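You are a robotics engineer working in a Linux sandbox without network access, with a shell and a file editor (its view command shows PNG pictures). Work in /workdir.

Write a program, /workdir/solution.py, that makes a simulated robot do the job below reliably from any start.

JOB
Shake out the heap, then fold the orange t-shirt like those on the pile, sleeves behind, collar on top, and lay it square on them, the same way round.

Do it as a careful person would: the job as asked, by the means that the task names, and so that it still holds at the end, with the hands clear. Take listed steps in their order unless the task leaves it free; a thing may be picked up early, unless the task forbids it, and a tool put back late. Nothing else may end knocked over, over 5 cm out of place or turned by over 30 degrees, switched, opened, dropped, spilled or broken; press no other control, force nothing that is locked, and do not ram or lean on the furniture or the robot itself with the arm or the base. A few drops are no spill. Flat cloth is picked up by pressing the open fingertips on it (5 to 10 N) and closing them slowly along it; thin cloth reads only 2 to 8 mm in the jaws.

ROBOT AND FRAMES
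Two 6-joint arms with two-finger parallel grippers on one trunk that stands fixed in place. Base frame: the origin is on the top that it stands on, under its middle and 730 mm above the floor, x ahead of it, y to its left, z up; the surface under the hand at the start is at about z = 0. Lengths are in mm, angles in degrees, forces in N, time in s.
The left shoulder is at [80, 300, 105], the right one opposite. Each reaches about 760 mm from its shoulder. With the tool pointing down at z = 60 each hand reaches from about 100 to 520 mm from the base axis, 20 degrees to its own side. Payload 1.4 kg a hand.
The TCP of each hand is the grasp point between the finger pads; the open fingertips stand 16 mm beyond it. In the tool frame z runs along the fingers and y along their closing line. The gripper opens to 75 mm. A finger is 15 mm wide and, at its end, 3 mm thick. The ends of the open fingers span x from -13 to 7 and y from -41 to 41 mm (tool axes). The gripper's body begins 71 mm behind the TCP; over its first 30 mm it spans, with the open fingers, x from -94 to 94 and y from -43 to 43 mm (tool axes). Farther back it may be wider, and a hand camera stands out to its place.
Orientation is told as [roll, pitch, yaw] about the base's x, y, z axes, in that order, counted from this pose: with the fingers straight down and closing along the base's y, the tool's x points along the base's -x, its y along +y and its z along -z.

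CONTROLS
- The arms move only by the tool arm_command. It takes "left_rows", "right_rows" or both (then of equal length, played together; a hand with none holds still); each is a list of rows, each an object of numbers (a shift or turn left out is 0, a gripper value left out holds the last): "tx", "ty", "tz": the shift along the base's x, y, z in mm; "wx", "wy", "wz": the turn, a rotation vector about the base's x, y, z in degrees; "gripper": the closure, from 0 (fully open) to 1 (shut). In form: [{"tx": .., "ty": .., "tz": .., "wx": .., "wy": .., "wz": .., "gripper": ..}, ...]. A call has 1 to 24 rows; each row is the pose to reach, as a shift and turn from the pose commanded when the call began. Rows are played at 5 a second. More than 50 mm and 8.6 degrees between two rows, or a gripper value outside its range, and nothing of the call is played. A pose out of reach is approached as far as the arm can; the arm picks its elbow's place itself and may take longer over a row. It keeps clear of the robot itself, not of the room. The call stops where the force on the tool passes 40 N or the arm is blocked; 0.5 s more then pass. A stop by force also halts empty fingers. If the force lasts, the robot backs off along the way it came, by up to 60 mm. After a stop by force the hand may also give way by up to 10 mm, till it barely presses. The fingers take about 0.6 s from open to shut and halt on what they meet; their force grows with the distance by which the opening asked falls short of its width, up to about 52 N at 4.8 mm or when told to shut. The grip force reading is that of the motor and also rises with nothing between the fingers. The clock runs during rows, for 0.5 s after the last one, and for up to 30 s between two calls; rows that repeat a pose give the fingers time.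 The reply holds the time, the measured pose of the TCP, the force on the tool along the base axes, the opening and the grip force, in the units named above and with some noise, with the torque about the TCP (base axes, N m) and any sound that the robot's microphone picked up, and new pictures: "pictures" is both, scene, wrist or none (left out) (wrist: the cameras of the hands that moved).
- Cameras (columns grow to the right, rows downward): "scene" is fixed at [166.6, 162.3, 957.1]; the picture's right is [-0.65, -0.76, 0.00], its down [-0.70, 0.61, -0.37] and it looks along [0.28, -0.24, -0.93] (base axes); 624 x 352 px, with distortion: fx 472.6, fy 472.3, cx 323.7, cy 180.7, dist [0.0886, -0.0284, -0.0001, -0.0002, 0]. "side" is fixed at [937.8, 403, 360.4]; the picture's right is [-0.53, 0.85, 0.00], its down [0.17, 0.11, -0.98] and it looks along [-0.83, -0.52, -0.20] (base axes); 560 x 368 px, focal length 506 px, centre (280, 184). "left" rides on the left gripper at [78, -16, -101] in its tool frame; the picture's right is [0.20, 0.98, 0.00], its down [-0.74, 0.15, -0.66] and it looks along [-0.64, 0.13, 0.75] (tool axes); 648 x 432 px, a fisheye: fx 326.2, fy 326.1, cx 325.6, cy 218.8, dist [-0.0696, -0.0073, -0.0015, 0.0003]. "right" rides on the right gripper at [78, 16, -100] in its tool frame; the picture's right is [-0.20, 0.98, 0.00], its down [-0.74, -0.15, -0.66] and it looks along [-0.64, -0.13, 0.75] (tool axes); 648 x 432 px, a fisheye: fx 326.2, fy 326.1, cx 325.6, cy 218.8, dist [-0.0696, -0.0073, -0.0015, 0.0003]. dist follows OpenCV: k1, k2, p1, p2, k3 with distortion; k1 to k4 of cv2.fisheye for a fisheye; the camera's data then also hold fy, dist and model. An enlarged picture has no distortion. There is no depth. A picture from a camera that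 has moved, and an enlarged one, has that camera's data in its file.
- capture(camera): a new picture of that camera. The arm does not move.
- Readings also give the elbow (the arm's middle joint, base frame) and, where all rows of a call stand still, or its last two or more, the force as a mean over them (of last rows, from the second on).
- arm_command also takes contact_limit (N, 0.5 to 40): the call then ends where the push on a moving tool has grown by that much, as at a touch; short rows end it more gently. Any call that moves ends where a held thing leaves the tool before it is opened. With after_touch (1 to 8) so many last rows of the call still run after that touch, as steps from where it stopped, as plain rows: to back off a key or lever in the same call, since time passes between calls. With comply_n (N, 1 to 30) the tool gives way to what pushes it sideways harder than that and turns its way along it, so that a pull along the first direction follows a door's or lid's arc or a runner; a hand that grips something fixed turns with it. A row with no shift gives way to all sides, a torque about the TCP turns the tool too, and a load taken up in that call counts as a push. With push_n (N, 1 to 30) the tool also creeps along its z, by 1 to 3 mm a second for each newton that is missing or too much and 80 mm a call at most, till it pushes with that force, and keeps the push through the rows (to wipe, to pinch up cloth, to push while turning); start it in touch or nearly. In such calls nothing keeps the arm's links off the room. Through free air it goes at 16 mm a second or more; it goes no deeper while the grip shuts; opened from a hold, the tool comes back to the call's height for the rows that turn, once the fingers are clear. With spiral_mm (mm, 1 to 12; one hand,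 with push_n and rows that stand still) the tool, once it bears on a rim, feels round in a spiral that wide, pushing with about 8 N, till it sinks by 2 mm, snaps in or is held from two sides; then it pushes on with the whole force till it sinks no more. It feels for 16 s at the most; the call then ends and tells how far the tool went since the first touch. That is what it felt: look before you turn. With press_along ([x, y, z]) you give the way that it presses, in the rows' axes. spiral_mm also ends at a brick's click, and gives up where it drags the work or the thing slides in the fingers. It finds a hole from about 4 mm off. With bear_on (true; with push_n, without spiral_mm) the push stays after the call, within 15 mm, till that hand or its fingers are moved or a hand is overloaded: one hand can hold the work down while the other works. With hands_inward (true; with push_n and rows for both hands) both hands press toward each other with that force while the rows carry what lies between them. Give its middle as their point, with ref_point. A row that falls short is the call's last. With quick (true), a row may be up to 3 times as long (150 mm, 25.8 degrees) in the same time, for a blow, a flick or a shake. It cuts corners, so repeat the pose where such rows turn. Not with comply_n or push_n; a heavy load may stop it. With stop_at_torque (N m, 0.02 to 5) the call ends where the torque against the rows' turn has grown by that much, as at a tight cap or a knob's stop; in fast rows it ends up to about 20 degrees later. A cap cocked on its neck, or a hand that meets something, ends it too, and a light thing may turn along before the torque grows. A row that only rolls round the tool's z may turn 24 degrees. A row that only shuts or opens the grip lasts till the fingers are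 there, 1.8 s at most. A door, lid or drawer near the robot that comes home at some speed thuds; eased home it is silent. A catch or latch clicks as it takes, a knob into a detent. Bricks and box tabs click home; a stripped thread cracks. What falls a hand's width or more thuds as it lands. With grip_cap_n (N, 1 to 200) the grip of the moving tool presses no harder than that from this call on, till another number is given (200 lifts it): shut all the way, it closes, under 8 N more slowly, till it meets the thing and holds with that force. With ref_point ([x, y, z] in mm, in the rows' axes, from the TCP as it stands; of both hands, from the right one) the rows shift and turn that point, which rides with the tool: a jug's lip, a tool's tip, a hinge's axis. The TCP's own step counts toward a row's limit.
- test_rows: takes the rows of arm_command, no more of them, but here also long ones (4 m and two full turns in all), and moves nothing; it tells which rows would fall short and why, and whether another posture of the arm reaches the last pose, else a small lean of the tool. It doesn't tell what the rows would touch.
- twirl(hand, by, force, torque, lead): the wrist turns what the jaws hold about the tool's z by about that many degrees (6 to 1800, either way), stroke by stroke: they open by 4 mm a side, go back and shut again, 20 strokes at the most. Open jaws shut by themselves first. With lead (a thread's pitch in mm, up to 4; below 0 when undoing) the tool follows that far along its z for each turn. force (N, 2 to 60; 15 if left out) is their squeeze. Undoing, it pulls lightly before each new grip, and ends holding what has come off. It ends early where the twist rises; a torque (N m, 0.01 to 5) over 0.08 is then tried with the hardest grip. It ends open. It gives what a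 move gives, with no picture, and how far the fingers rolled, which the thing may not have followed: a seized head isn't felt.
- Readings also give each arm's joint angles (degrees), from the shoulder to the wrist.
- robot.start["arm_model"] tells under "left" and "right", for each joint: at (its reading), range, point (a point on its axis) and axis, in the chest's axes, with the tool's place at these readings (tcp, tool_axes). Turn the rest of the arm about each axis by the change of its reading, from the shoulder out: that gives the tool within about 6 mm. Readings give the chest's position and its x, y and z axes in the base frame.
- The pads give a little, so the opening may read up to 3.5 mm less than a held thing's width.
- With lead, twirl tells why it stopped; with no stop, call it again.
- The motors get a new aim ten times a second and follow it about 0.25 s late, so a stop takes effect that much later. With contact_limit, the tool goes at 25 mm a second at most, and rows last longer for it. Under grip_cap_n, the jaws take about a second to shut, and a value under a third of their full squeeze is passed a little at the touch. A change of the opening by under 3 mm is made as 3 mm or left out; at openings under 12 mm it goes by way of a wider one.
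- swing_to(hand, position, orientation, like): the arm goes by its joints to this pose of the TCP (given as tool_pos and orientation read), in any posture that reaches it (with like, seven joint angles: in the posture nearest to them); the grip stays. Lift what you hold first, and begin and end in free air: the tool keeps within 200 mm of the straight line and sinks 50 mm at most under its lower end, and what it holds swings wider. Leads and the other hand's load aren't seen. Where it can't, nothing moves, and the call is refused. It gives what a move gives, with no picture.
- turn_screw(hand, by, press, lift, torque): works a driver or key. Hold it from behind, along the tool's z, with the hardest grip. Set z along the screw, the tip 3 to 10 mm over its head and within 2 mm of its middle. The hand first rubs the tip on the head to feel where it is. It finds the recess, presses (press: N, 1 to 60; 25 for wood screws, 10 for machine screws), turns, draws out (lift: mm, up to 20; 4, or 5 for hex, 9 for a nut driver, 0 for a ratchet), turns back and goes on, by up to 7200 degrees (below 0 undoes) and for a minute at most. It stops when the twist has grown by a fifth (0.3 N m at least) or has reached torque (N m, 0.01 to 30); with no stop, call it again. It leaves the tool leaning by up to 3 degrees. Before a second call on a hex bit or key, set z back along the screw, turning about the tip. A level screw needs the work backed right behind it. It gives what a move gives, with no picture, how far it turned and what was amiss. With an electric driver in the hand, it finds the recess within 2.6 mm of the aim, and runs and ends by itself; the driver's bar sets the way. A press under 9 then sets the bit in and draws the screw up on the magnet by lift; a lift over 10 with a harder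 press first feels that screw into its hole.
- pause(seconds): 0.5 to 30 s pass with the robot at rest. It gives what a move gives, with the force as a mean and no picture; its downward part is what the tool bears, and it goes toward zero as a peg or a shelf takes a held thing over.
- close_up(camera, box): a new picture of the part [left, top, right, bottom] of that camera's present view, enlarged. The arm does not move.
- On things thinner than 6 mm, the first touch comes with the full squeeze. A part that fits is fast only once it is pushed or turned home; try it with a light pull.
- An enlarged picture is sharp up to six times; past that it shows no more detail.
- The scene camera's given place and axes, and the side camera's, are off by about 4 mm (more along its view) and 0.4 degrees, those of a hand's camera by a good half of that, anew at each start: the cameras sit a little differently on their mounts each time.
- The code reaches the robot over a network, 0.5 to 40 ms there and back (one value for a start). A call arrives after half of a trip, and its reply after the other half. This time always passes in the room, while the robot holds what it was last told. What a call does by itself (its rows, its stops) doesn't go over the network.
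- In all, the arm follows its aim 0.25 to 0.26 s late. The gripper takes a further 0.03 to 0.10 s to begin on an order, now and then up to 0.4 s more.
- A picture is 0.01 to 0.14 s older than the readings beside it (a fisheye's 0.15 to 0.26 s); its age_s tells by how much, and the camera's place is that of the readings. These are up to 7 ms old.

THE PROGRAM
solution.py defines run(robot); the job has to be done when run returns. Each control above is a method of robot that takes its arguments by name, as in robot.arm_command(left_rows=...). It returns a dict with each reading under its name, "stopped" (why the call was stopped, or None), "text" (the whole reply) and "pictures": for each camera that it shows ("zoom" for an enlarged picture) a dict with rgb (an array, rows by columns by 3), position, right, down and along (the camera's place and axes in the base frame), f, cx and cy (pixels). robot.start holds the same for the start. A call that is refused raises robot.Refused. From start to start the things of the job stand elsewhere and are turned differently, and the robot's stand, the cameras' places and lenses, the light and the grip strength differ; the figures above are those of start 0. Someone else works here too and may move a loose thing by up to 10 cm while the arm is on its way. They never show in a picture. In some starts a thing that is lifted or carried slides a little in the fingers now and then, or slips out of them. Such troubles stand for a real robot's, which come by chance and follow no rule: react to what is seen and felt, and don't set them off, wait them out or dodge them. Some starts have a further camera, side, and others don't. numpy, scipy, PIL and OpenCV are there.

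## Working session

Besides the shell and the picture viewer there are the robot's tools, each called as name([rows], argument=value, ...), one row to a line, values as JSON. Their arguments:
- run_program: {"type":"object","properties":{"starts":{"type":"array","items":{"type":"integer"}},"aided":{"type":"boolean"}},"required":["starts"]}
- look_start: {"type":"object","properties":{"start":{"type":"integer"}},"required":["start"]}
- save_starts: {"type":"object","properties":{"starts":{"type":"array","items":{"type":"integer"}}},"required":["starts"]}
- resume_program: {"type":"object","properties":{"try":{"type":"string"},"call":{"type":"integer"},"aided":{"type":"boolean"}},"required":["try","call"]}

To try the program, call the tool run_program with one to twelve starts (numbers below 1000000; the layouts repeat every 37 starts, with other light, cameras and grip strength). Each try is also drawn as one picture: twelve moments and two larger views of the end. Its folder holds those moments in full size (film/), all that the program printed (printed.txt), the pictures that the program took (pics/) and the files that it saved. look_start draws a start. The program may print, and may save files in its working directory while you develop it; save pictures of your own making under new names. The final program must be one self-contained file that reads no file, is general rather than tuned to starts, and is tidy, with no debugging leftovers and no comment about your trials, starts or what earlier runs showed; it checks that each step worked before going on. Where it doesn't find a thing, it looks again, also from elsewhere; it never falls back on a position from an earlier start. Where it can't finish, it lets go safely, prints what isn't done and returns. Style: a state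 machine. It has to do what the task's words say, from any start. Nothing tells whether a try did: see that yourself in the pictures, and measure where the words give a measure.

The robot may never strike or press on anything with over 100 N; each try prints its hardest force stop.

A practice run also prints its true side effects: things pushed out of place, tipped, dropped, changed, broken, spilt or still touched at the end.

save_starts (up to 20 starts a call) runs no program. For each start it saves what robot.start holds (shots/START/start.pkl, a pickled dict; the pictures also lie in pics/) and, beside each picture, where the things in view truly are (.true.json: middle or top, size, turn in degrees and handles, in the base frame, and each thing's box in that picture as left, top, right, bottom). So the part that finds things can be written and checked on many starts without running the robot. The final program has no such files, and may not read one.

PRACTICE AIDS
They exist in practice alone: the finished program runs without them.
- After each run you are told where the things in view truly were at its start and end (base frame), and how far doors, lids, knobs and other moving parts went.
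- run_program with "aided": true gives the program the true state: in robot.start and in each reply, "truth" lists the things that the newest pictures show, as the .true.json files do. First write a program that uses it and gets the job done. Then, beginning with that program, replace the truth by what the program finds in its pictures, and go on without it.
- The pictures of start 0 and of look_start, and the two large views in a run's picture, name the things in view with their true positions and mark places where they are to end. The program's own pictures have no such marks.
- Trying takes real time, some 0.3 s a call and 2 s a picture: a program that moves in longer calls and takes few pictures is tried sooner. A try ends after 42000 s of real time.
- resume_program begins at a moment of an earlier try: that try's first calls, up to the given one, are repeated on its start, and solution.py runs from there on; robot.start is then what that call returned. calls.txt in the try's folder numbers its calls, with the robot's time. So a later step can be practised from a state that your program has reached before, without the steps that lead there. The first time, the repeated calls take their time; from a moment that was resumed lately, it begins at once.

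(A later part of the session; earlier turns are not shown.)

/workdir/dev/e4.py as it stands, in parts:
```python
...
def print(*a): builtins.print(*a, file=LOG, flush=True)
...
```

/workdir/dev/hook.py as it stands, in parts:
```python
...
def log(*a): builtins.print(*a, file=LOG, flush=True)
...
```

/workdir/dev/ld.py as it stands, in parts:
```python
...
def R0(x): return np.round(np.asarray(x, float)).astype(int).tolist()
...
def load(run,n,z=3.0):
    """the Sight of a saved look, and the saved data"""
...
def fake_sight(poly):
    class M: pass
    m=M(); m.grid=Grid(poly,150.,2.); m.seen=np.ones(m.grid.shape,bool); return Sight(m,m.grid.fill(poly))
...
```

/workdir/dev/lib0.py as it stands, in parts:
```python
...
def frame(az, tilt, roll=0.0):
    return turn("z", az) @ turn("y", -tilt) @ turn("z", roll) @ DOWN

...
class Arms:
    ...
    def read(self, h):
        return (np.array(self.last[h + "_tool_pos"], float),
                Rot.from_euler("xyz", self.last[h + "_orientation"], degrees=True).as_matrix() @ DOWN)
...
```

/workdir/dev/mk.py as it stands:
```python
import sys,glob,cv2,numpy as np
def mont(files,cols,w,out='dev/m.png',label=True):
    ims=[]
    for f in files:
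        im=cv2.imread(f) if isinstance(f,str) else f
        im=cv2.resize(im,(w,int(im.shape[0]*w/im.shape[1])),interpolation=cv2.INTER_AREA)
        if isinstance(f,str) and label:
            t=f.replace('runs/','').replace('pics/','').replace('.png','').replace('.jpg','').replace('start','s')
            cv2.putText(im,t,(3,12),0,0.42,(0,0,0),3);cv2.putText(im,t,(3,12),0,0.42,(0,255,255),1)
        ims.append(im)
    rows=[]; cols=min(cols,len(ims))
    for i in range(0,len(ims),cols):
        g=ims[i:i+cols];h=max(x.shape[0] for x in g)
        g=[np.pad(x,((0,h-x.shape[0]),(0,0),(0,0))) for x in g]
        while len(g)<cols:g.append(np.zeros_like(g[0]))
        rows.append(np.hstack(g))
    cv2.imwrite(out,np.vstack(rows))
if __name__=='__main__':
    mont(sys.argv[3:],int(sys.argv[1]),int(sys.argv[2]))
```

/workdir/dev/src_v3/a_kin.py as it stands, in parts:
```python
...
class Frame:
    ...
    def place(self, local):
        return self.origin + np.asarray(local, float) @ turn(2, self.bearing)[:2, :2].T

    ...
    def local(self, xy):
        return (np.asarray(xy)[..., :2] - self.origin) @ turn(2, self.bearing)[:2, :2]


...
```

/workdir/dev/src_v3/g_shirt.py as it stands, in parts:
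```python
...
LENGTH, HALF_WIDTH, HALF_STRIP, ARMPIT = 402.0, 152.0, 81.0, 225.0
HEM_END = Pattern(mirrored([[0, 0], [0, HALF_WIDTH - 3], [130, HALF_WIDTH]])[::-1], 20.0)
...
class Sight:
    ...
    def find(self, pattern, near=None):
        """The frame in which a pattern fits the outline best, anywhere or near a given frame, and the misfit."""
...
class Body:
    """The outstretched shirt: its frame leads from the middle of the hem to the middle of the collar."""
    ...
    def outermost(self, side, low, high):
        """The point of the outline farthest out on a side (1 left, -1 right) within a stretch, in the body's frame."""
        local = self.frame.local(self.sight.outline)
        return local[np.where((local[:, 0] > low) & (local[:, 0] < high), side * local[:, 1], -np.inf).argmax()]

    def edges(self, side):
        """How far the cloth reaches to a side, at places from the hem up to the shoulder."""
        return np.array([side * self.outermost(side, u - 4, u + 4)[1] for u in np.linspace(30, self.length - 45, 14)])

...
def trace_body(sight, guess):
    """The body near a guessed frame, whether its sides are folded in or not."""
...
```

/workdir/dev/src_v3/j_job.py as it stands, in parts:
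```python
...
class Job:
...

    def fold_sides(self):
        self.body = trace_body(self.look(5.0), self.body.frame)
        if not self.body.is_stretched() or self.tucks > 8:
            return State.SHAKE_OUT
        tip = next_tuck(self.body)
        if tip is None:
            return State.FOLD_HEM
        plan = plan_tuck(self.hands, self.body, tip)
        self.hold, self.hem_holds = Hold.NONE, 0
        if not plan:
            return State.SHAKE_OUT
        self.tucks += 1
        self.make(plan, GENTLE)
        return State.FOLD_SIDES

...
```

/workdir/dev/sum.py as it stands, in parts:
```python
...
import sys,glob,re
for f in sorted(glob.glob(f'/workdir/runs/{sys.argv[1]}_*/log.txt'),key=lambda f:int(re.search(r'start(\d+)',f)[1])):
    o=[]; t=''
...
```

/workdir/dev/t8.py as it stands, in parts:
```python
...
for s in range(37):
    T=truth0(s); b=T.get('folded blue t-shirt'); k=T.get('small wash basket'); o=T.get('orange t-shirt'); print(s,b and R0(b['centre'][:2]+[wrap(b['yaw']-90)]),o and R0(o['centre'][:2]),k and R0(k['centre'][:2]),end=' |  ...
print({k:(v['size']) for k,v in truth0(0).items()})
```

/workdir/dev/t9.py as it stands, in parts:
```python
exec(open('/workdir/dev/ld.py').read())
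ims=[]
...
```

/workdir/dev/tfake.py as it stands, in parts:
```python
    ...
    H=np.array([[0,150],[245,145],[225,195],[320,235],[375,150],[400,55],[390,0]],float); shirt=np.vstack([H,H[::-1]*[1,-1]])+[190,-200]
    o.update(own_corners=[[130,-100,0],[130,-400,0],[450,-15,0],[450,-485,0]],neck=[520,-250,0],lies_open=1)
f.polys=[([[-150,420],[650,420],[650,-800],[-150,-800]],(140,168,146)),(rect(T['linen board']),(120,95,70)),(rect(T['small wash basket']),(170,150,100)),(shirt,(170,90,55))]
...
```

View /workdir/dev/m.png

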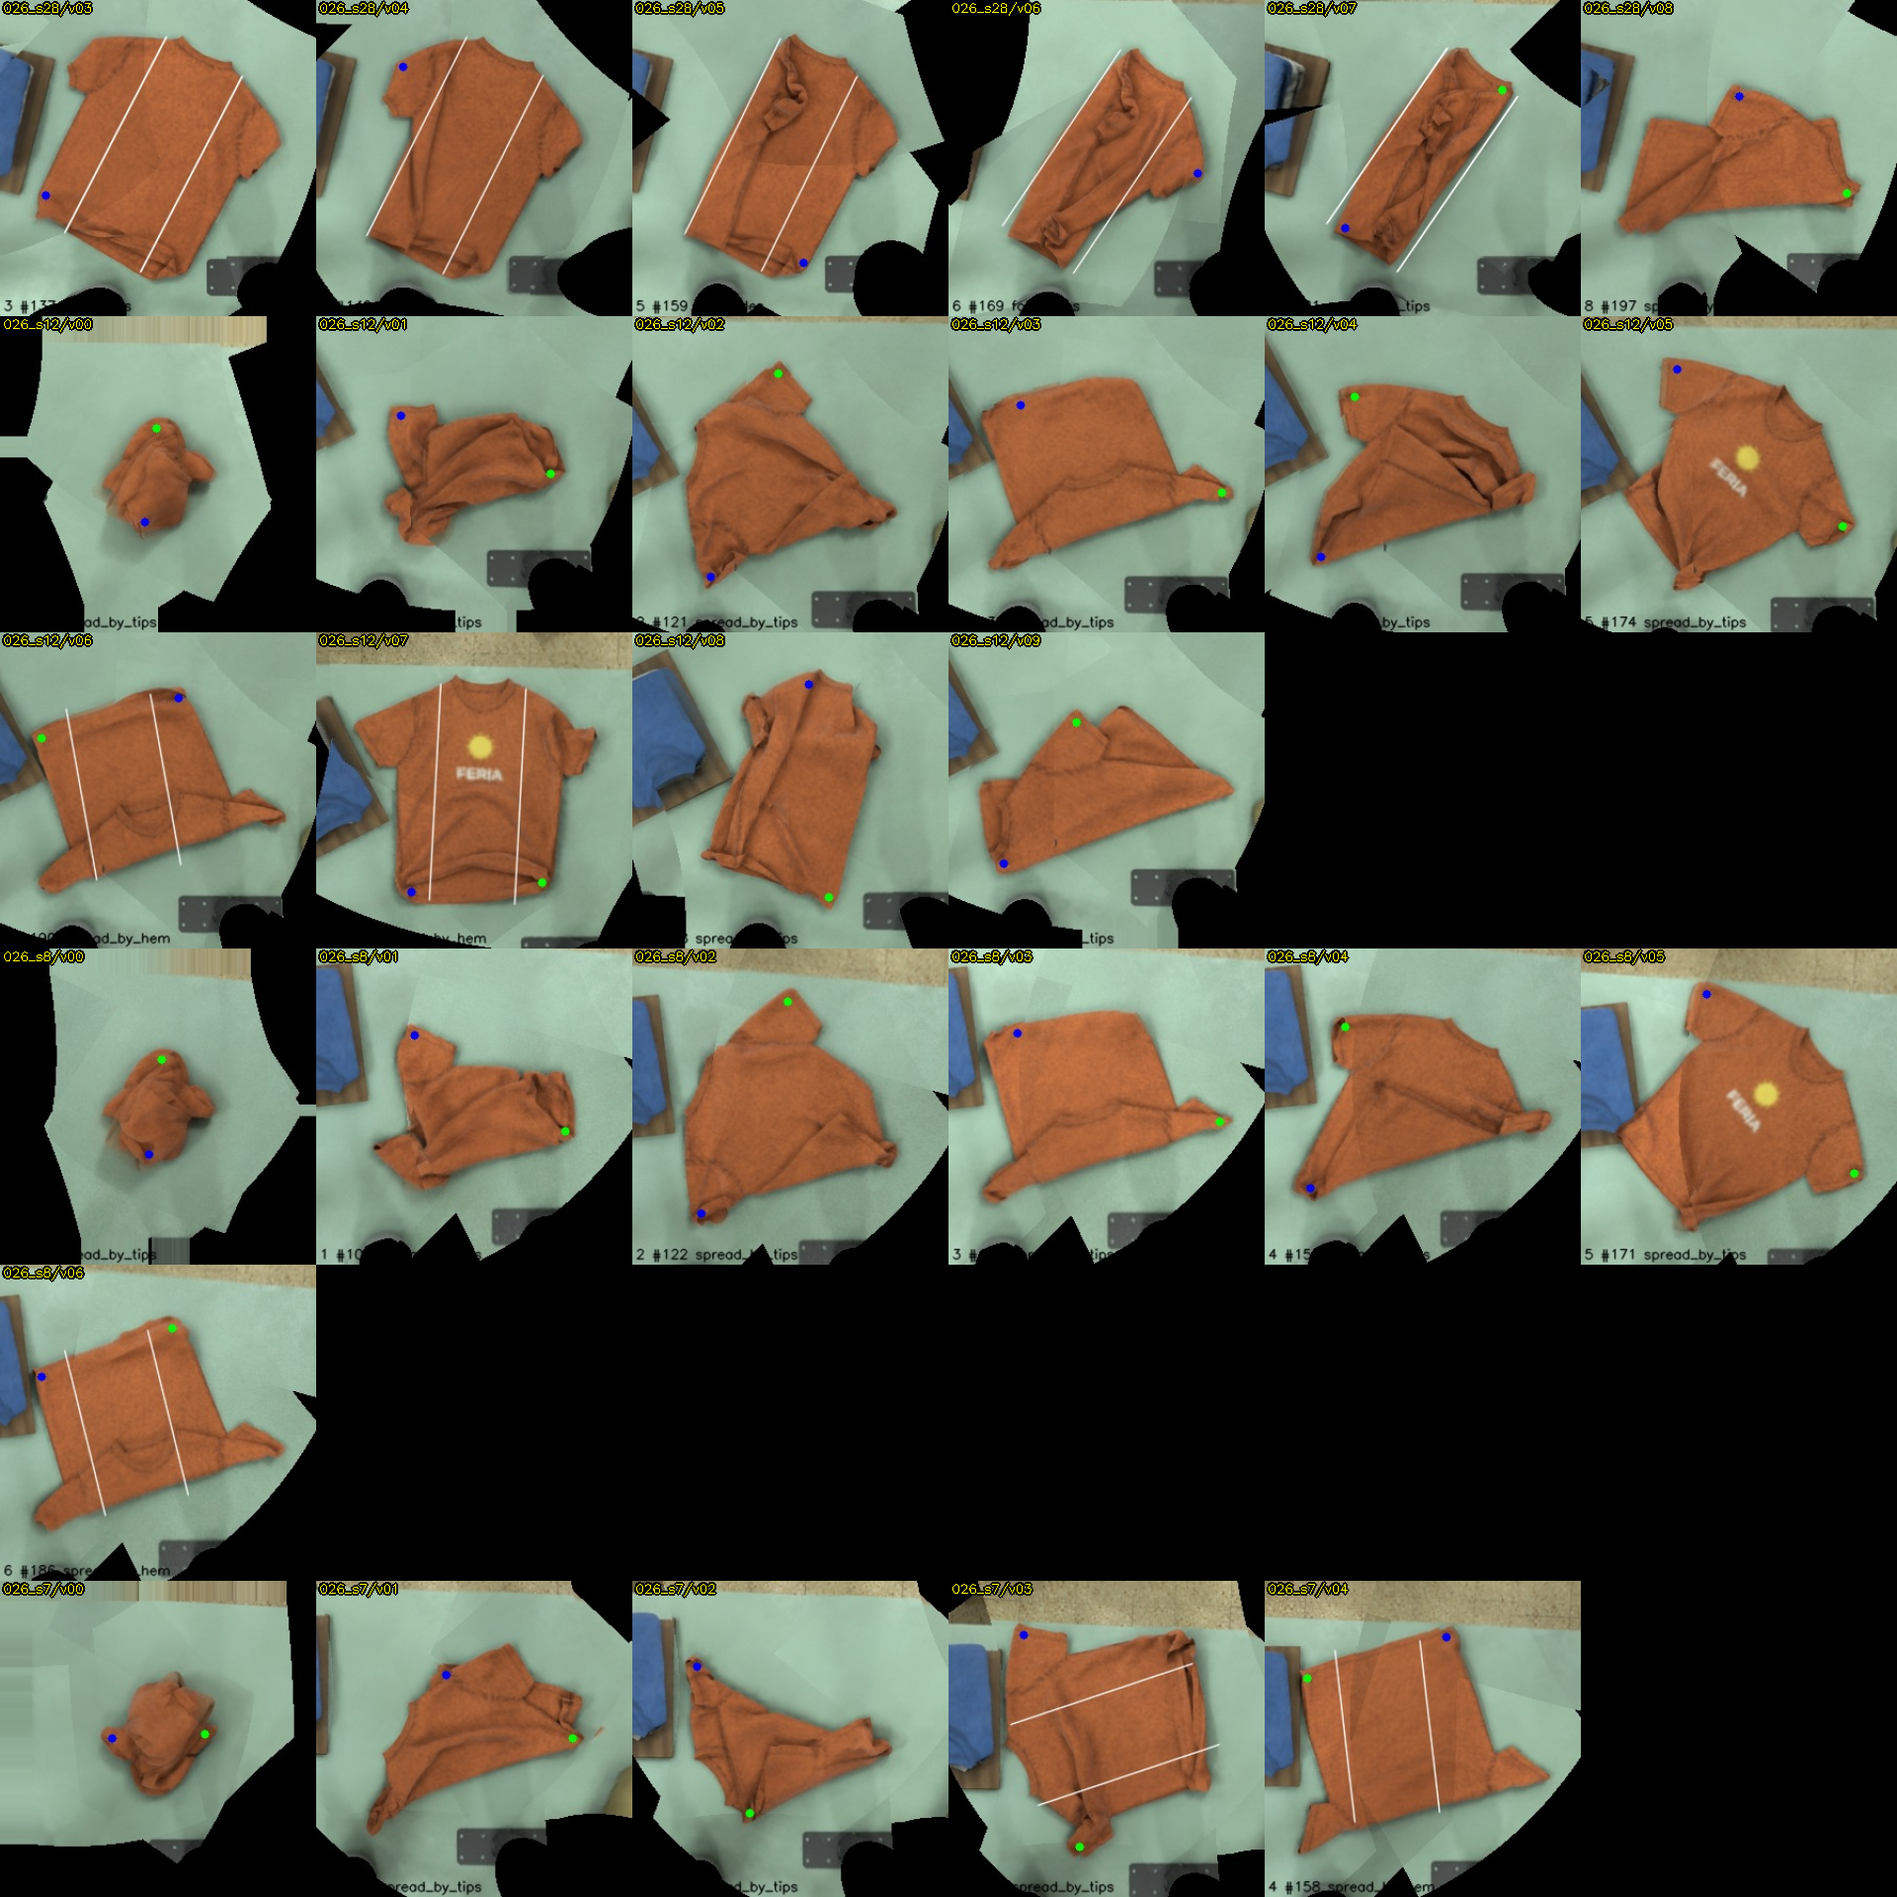

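```bash
cd /workdir; cat > dev/t10.py <<'E'
exec(open('/workdir/dev/ld.py').read())
import re
for f in sorted(glob.glob(f'runs/{sys.argv[1]}_*/log.txt')):
    run=f.split('/')[1]; L=open(f).read().split('\n'); ns=[int(l.split()[1]) for l in L if l.startswith('LOOK') and 'fold_sides' in l]
    for n in ns:
        if n-1 not in ns:
            s,D=load(run,n); b0=trace_body(s,s.find(HEM_END)[0]); print(run,n,'   ',R0(b0.edges(1)[::2]),R0(b0.edges(-1)[::2]),R0([b0.outermost(k,ARMPIT,np.inf) for k in(1,-1)]))
        try: s,D=load(run,n+1,5.)
        except Exception: continue
        b=Body(s,b0.frame,b0.length,0); c=trace_body(s,b0.frame); print('      after',n,R0(b.edges(1)[::2]),R0(b.edges(-1)[::2]),'collar',R0(b0.frame.local(c.frame.place([c.length,0]))),D['truth'] and D['truth']['orange t-shirt']['top_z'])
E
python3 dev/t10.py 026; cat > dev/t11.py <<'E'
exec(open('/workdir/dev/ld.py').read())
P=[]
for f in sorted(glob.glob('runs/019_*/look*.pkl')+glob.glob('runs/026_*/look*.pkl')):
    D=pickle.load(open(f,'rb'))
    if 'spread' in D['tag'] or 'shake' in D['tag']:
        s=fake_sight(D['outline']); P.append((f,D['outline'],D['truth']['orange t-shirt'],D['tag']))
pickle.dump(P,open('dev/pool2.pkl','wb')); print(len(P))
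for f,o,t,tag in P:
    s=fake_sight(o); h,m=s.find(HEM_END); c=h.local(np.array(t['own_corners'])[:2]); ok=abs(c[:,0]).max()<50 and abs(c[0,1]-c[1,1])>200
    if m<11 and (m>5.5 or not ok): print(f[5:],tag.split()[-1],'%.1f'%m,ok,R0(c),round(s.area/1000))
E
python3 dev/t11.py | sort -k3 -n
```

```text
026_start0 6     [156, 156, 155, 154, 153, 198, 163] [157, 156, 157, 159, 160, 214, 214] [[312, 210], [300, -218]]
      after 6 [77, 84, 86, 86, 164, 202, 158] [150, 148, 150, 150, 150, 203, 208] collar [417, -5] 28.0
      after 7 [78, 86, 89, 95, 96, 90, 79] [151, 149, 149, 151, 152, 209, 207] collar [413, 3] 28.0
      after 8 [83, 87, 90, 94, 94, 85, 75] [82, 86, 89, 107, 157, 196, 162] collar [412, -4] 28.0
      after 9 [85, 89, 92, 95, 95, 84, 73] [86, 89, 89, 87, 84, 83, 85] collar [408, -9] 36.0
026_start10 6     [153, 154, 157, 158, 181, 193, 179] [153, 154, 158, 159, 157, 175, 177] [[231, 198], [283, -178]]
      after 6 [76, 82, 84, 92, 153, 160, 159] [155, 155, 158, 159, 157, 169, 177] collar [381, 2] 34.0
      after 7 [78, 83, 85, 89, 86, 84, 81] [155, 155, 158, 159, 157, 173, 177] collar [382, -1] 34.0
      after 8 [78, 85, 88, 90, 86, 83, 80] [78, 77, 88, 114, 154, 169, 166] collar [378, -4] 37.0
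      after 9 [80, 84, 85, 89, 85, 81, 74] [81, 82, 86, 88, 81, 77, 79] collar [378, -12] 37.0
026_start2 5     [149, 152, 155, 156, 161, 173, 174] [152, 152, 157, 158, 170, 177, 185] [[250, 189], [321, -187]]
      after 5 [83, 84, 84, 84, 135, 151, 139] [149, 149, 154, 156, 168, 172, 182] collar [390, 0] 30.0
      after 6 [82, 84, 85, 85, 84, 77, 69] [149, 149, 153, 153, 162, 172, 179] collar [388, -3] 42.0
      after 7 [84, 86, 86, 84, 82, 73, 65] [78, 75, 84, 91, 133, 163, 149] collar [388, -6] 42.0
      after 8 [84, 86, 86, 87, 84, 75, 69] [78, 76, 85, 89, 88, 86, 87] collar [387, -6] 38.0
026_start28 3     [152, 158, 161, 162, 162, 216, 200] [154, 159, 161, 162, 164, 194, 199] [[283, 219], [335, -206]]
      after 3 [75, 79, 82, 83, 163, 172, 152] [149, 159, 161, 161, 164, 191, 201] collar [419, -1] 31.0
      after 4 [75, 80, 85, 85, 82, 77, 73] [154, 161, 162, 163, 165, 191, 197] collar [411, 1] 48.0
      after 5 [87, 88, 91, 86, 80, 72, 64] [40, 46, 75, 104, 167, 176, 131] collar [400, -20] 48.0
      after 6 [88, 89, 91, 88, 81, 71, 60] [46, 52, 54, 65, 75, 83, 92] collar [397, -26] 42.0
026_start8 9     [150, 156, 158, 158, 158, 180, 199] [153, 154, 156, 157, 158, 224, 200] [[346, 200], [318, -239]]
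026_start9 3     [144, 151, 148, 147, 147, 193, 159] [145, 149, 151, 154, 162, 228, 234] [[320, 218], [318, -252]]
      after 3 [66, 72, 81, 103, 185, 225, 167] [141, 148, 150, 152, 196, 218, 216] collar [405, 8] 32.0
      after 4 [70, 76, 81, 83, 81, 81, 81] [139, 146, 145, 148, 146, 222, 216] collar [401, 10] 33.0
      after 5 [68, 74, 83, 81, 79, 79, 79] [77, 78, 96, 116, 194, 218, 162] collar [400, -3] 31.0
      after 6 [68, 74, 83, 85, 84, 91, 87] [81, 83, 82, 78, 70, 70, 72] collar [398, 2] 32.0
246
019_start3/look05.pkl spread_by_hem 5.1 False [[3, 142], [283, 87]] 97
026_start16/look08.pkl spread_by_hem 5.5 True [[13, -160], [47, 130]] 116
019_start0/look02.pkl spread_by_hem 5.6 True [[11, 149], [3, -138]] 90
019_start2/look03.pkl spread_by_hem 5.6 True [[1, 149], [20, -108]] 128
019_start20/look02.pkl spread_by_hem 5.6 True [[7, 149], [8, -136]] 89
026_start18/look05.pkl spread_by_tips 5.6 True [[-5, -150], [-2, 114]] 124
019_start2/look06.pkl spread_by_hem 5.7 True [[3, -150], [38, 111]] 126
026_start22/look09.pkl spread_by_hem 5.8 True [[13, 158], [5, -139]] 95
026_start35/look07.pkl spread_by_hem 5.8 False [[51, -120], [-5, 153]] 115
019_start14/look01.pkl spread_by_hem 5.9 True [[4, -149], [7, 159]] 92
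026_start12/look07.pkl spread_by_hem 5.9 True [[39, 135], [27, -140]] 133
026_start16/look07.pkl spread_by_hem 5.9 True [[18, 164], [38, -127]] 96
026_start18/look06.pkl spread_by_tips 5.9 True [[-1, 161], [0, -151]] 118
026_start28/look01.pkl spread_by_hem 5.9 True [[1, -151], [2, 158]] 92
026_start22/look06.pkl spread_by_hem 6.0 True [[12, 157], [30, -130]] 97
019_start2/look09.pkl spread_by_hem 6.1 True [[0, 157], [2, -146]] 108
019_start20/look06.pkl spread_by_hem 6.1 True [[27, -145], [17, 133]] 73
026_start7/look06.pkl spread_by_hem 6.1 True [[24, 153], [6, -120]] 76
019_start8/look07.pkl spread_by_hem 6.2 True [[6, -150], [38, 129]] 99
019_start8/look12.pkl spread_by_hem 6.2 False [[273, -184], [11, -132]] 94
019_start0/look17.pkl spread_by_hem 6.4 True [[19, 134], [23, -133]] 57
019_start7/look02.pkl spread_by_hem 6.4 False [[113, 97], [86, 158]] 70
019_start8/look13.pkl spread_by_tips 6.4 True [[6, -135], [10, 142]] 95
026_start12/look03.pkl spread_by_tips 6.5 True [[36, 120], [12, -149]] 95
026_start28/look02.pkl spread_by_hem 6.5 True [[-1, 151], [-3, -126]] 71
026_start18/look02.pkl spread_by_tips 6.7 False [[210, 132], [8, 141]] 82
019_start0/look22.pkl spread_by_tips 6.8 True [[18, 144], [18, -121]] 70
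026_start10/look01.pkl spread_by_tips 6.8 True [[5, 139], [1, -158]] 99
026_start0/look02.pkl spread_by_tips 6.9 True [[7, 147], [1, -139]] 87
026_start8/look03.pkl spread_by_tips 6.9 False [[273, 86], [18, 140]] 95
019_start33/look02.pkl spread_by_tips 7.0 True [[30, -129], [19, 145]] 66
019_start2/look07.pkl spread_by_tips 7.1 True [[-14, -149], [7, 110]] 120
019_start20/look03.pkl spread_by_tips 7.1 True [[8, -150], [20, 115]] 69
026_start9/look02.pkl spread_by_tips 7.3 False [[173, 104], [6, 145]] 72
019_start8/look04.pkl spread_by_tips 7.4 False [[271, 87], [5, 129]] 100
019_start2/look11.pkl spread_by_tips 7.5 True [[9, 148], [16, -127]] 65
026_start8/look08.pkl spread_by_hem 7.8 True [[17, 150], [2, -131]] 73
019_start3/look02.pkl spread_by_tips 7.9 False [[136, 120], [9, 148]] 77
019_start33/look20.pkl spread_by_tips 7.9 False [[3, 157], [280, 104]] 104
019_start7/look03.pkl spread_by_tips 7.9 False [[113, 94], [87, 162]] 71
026_start7/look09.pkl spread_by_tips 7.9 False [[294, 90], [24, 152]] 102
026_start35/look08.pkl spread_by_tips 8.0 True [[41, -119], [-4, 138]] 114
026_start28/look09.pkl spread_by_tips 8.4 False [[380, -31], [273, 198]] 97
019_start1/look18.pkl spread_by_tips 8.7 True [[29, 139], [5, -102]] 125
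019_start14/look02.pkl spread_by_tips 8.7 True [[18, 141], [3, -149]] 72
026_start7/look02.pkl spread_by_tips 8.7 False [[79, -149], [30, 116]] 53
026_start2/look01.pkl spread_by_tips 8.8 False [[32, 67], [38, 136]] 59
019_start0/look07.pkl spread_by_tips 8.9 True [[-5, -145], [17, 109]] 65
019_start0/look10.pkl spread_by_tips 9.0 True [[-6, -146], [14, 109]] 65
019_start0/look08.pkl spread_by_tips 9.1 True [[-6, -145], [14, 109]] 65
019_start14/look06.pkl spread_by_tips 9.1 True [[17, 141], [2, -149]] 70
019_start14/look07.pkl spread_by_tips 9.1 True [[17, 141], [2, -149]] 70
019_start14/look08.pkl spread_by_tips 9.1 True [[17, 140], [2, -149]] 70
019_start14/look09.pkl spread_by_tips 9.1 True [[17, 141], [2, -149]] 70
019_start14/look13.pkl spread_by_tips 9.1 True [[17, 140], [2, -149]] 70
019_start14/look14.pkl spread_by_tips 9.1 True [[17, 140], [2, -149]] 70
019_start14/look16.pkl spread_by_tips 9.1 True [[17, 141], [2, -149]] 70
019_start14/look18.pkl spread_by_tips 9.1 True [[17, 141], [2, -149]] 70
019_start14/look19.pkl spread_by_tips 9.1 True [[17, 140], [2, -149]] 70
019_start14/look22.pkl spread_by_tips 9.1 True [[17, 141], [2, -149]] 70
019_start14/look25.pkl spread_by_tips 9.1 True [[17, 140], [2, -149]] 70
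019_start14/look27.pkl spread_by_tips 9.1 True [[17, 141], [2, -149]] 70
019_start14/look32.pkl spread_by_tips 9.1 True [[17, 140], [2, -149]] 70
019_start14/look37.pkl spread_by_tips 9.1 True [[17, 140], [2, -149]] 70
019_start5/look01.pkl spread_by_tips 9.1 False [[13, 83], [7, 143]] 61
019_start0/look05.pkl spread_by_tips 9.2 True [[-6, -142], [15, 112]] 64
019_start0/look12.pkl spread_by_tips 9.2 True [[-6, -146], [14, 109]] 65
019_start12/look01.pkl spread_by_tips 9.2 False [[117, -112], [91, -153]] 55
019_start14/look03.pkl spread_by_tips 9.2 True [[17, 141], [2, -149]] 70
019_start14/look04.pkl spread_by_tips 9.2 True [[17, 140], [2, -149]] 70
019_start14/look05.pkl spread_by_tips 9.2 True [[17, 140], [2, -149]] 70
019_start14/look10.pkl spread_by_tips 9.2 True [[17, 140], [2, -149]] 70
019_start14/look11.pkl spread_by_tips 9.2 True [[17, 140], [2, -149]] 70
019_start14/look12.pkl spread_by_tips 9.2 True [[17, 140], [2, -149]] 70
019_start14/look15.pkl spread_by_tips 9.2 True [[17, 141], [2, -149]] 70
019_start14/look17.pkl spread_by_tips 9.2 True [[17, 140], [2, -149]] 71
019_start14/look20.pkl spread_by_tips 9.2 True [[17, 140], [2, -149]] 70
019_start14/look21.pkl spread_by_tips 9.2 True [[17, 140], [2, -149]] 70
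019_start14/look23.pkl spread_by_tips 9.2 True [[17, 141], [2, -149]] 70
019_start14/look24.pkl spread_by_tips 9.2 True [[17, 141], [2, -149]] 70
019_start14/look26.pkl spread_by_tips 9.2 True [[17, 141], [2, -149]] 70
019_start14/look28.pkl spread_by_tips 9.2 True [[19, 142], [4, -148]] 70
019_start14/look29.pkl spread_by_tips 9.2 True [[17, 141], [2, -149]] 70
019_start14/look30.pkl spread_by_tips 9.2 True [[15, 141], [0, -149]] 70
019_start14/look31.pkl spread_by_tips 9.2 True [[17, 140], [2, -149]] 70
019_start14/look33.pkl spread_by_tips 9.2 True [[17, 140], [2, -149]] 70
019_start14/look34.pkl spread_by_tips 9.2 True [[17, 140], [2, -149]] 70
019_start14/look35.pkl spread_by_tips 9.2 True [[17, 140], [2, -149]] 71
019_start14/look36.pkl spread_by_tips 9.2 True [[17, 141], [2, -149]] 70
019_start14/look38.pkl spread_by_tips 9.2 True [[17, 140], [2, -149]] 70
019_start14/look39.pkl spread_by_tips 9.2 True [[17, 140], [2, -149]] 71
019_start0/look03.pkl spread_by_tips 9.3 True [[-2, -144], [16, 110]] 65
019_start0/look04.pkl spread_by_tips 9.3 True [[-7, -144], [15, 110]] 64
019_start0/look06.pkl spread_by_tips 9.3 True [[-7, -144], [15, 110]] 65
019_start0/look09.pkl spread_by_tips 9.3 True [[-8, -145], [15, 110]] 65
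019_start0/look11.pkl spread_by_tips 9.3 True [[-5, -146], [15, 109]] 65
019_start0/look13.pkl spread_by_tips 9.3 True [[-6, -146], [17, 109]] 65
019_start0/look14.pkl spread_by_tips 9.3 True [[-6, -146], [14, 109]] 65
019_start1/look20.pkl spread_by_tips 9.4 True [[16, 144], [9, -136]] 68
026_start35/look02.pkl spread_by_tips 9.5 False [[108, -79], [142, -171]] 64
026_start9/look01.pkl spread_by_tips 9.7 False [[38, -74], [11, -146]] 59
019_start2/look01.pkl spread_by_tips 9.9 False [[108, -132], [46, -149]] 54
026_start16/look02.pkl spread_by_tips 9.9 False [[-22, 67], [17, 129]] 47
019_start0/look19.pkl spread_by_tips 10.0 False [[188, -128], [180, 119]] 54
019_start8/look02.pkl spread_by_tips 10.0 False [[70, -116], [199, -137]] 67
026_start12/look01.pkl spread_by_tips 10.0 False [[12, 69], [32, 122]] 55
019_start1/look01.pkl spread_by_tips 10.2 False [[116, -120], [57, -140]] 64
026_start0/look01.pkl spread_by_tips 10.4 False [[110, 78], [139, 167]] 66
026_start22/look01.pkl spread_by_tips 10.4 False [[240, 96], [308, 104]] 71
026_start35/look01.pkl spread_by_tips 10.5 False [[120, 93], [125, 157]] 68
019_start31/look01.pkl spread_by_tips 10.6 False [[103, 81], [139, 170]] 72
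019_start5/look12.pkl spread_by_tips 10.6 False [[353, 80], [204, 164]] 70
019_start3/look01.pkl spread_by_tips 10.7 False [[52, -59], [2, -136]] 60
026_start18/look01.pkl spread_by_tips 10.8 False [[47, -52], [13, -102]] 79
019_start2/look10.pkl spread_by_tips 10.9 True [[1, -160], [1, 104]] 67
019_start3/look03.pkl spread_by_tips 10.9 True [[1, -128], [34, 83]] 123
019_start3/look04.pkl spread_by_tips 10.9 False [[66, -30], [3, 203]] 92
```

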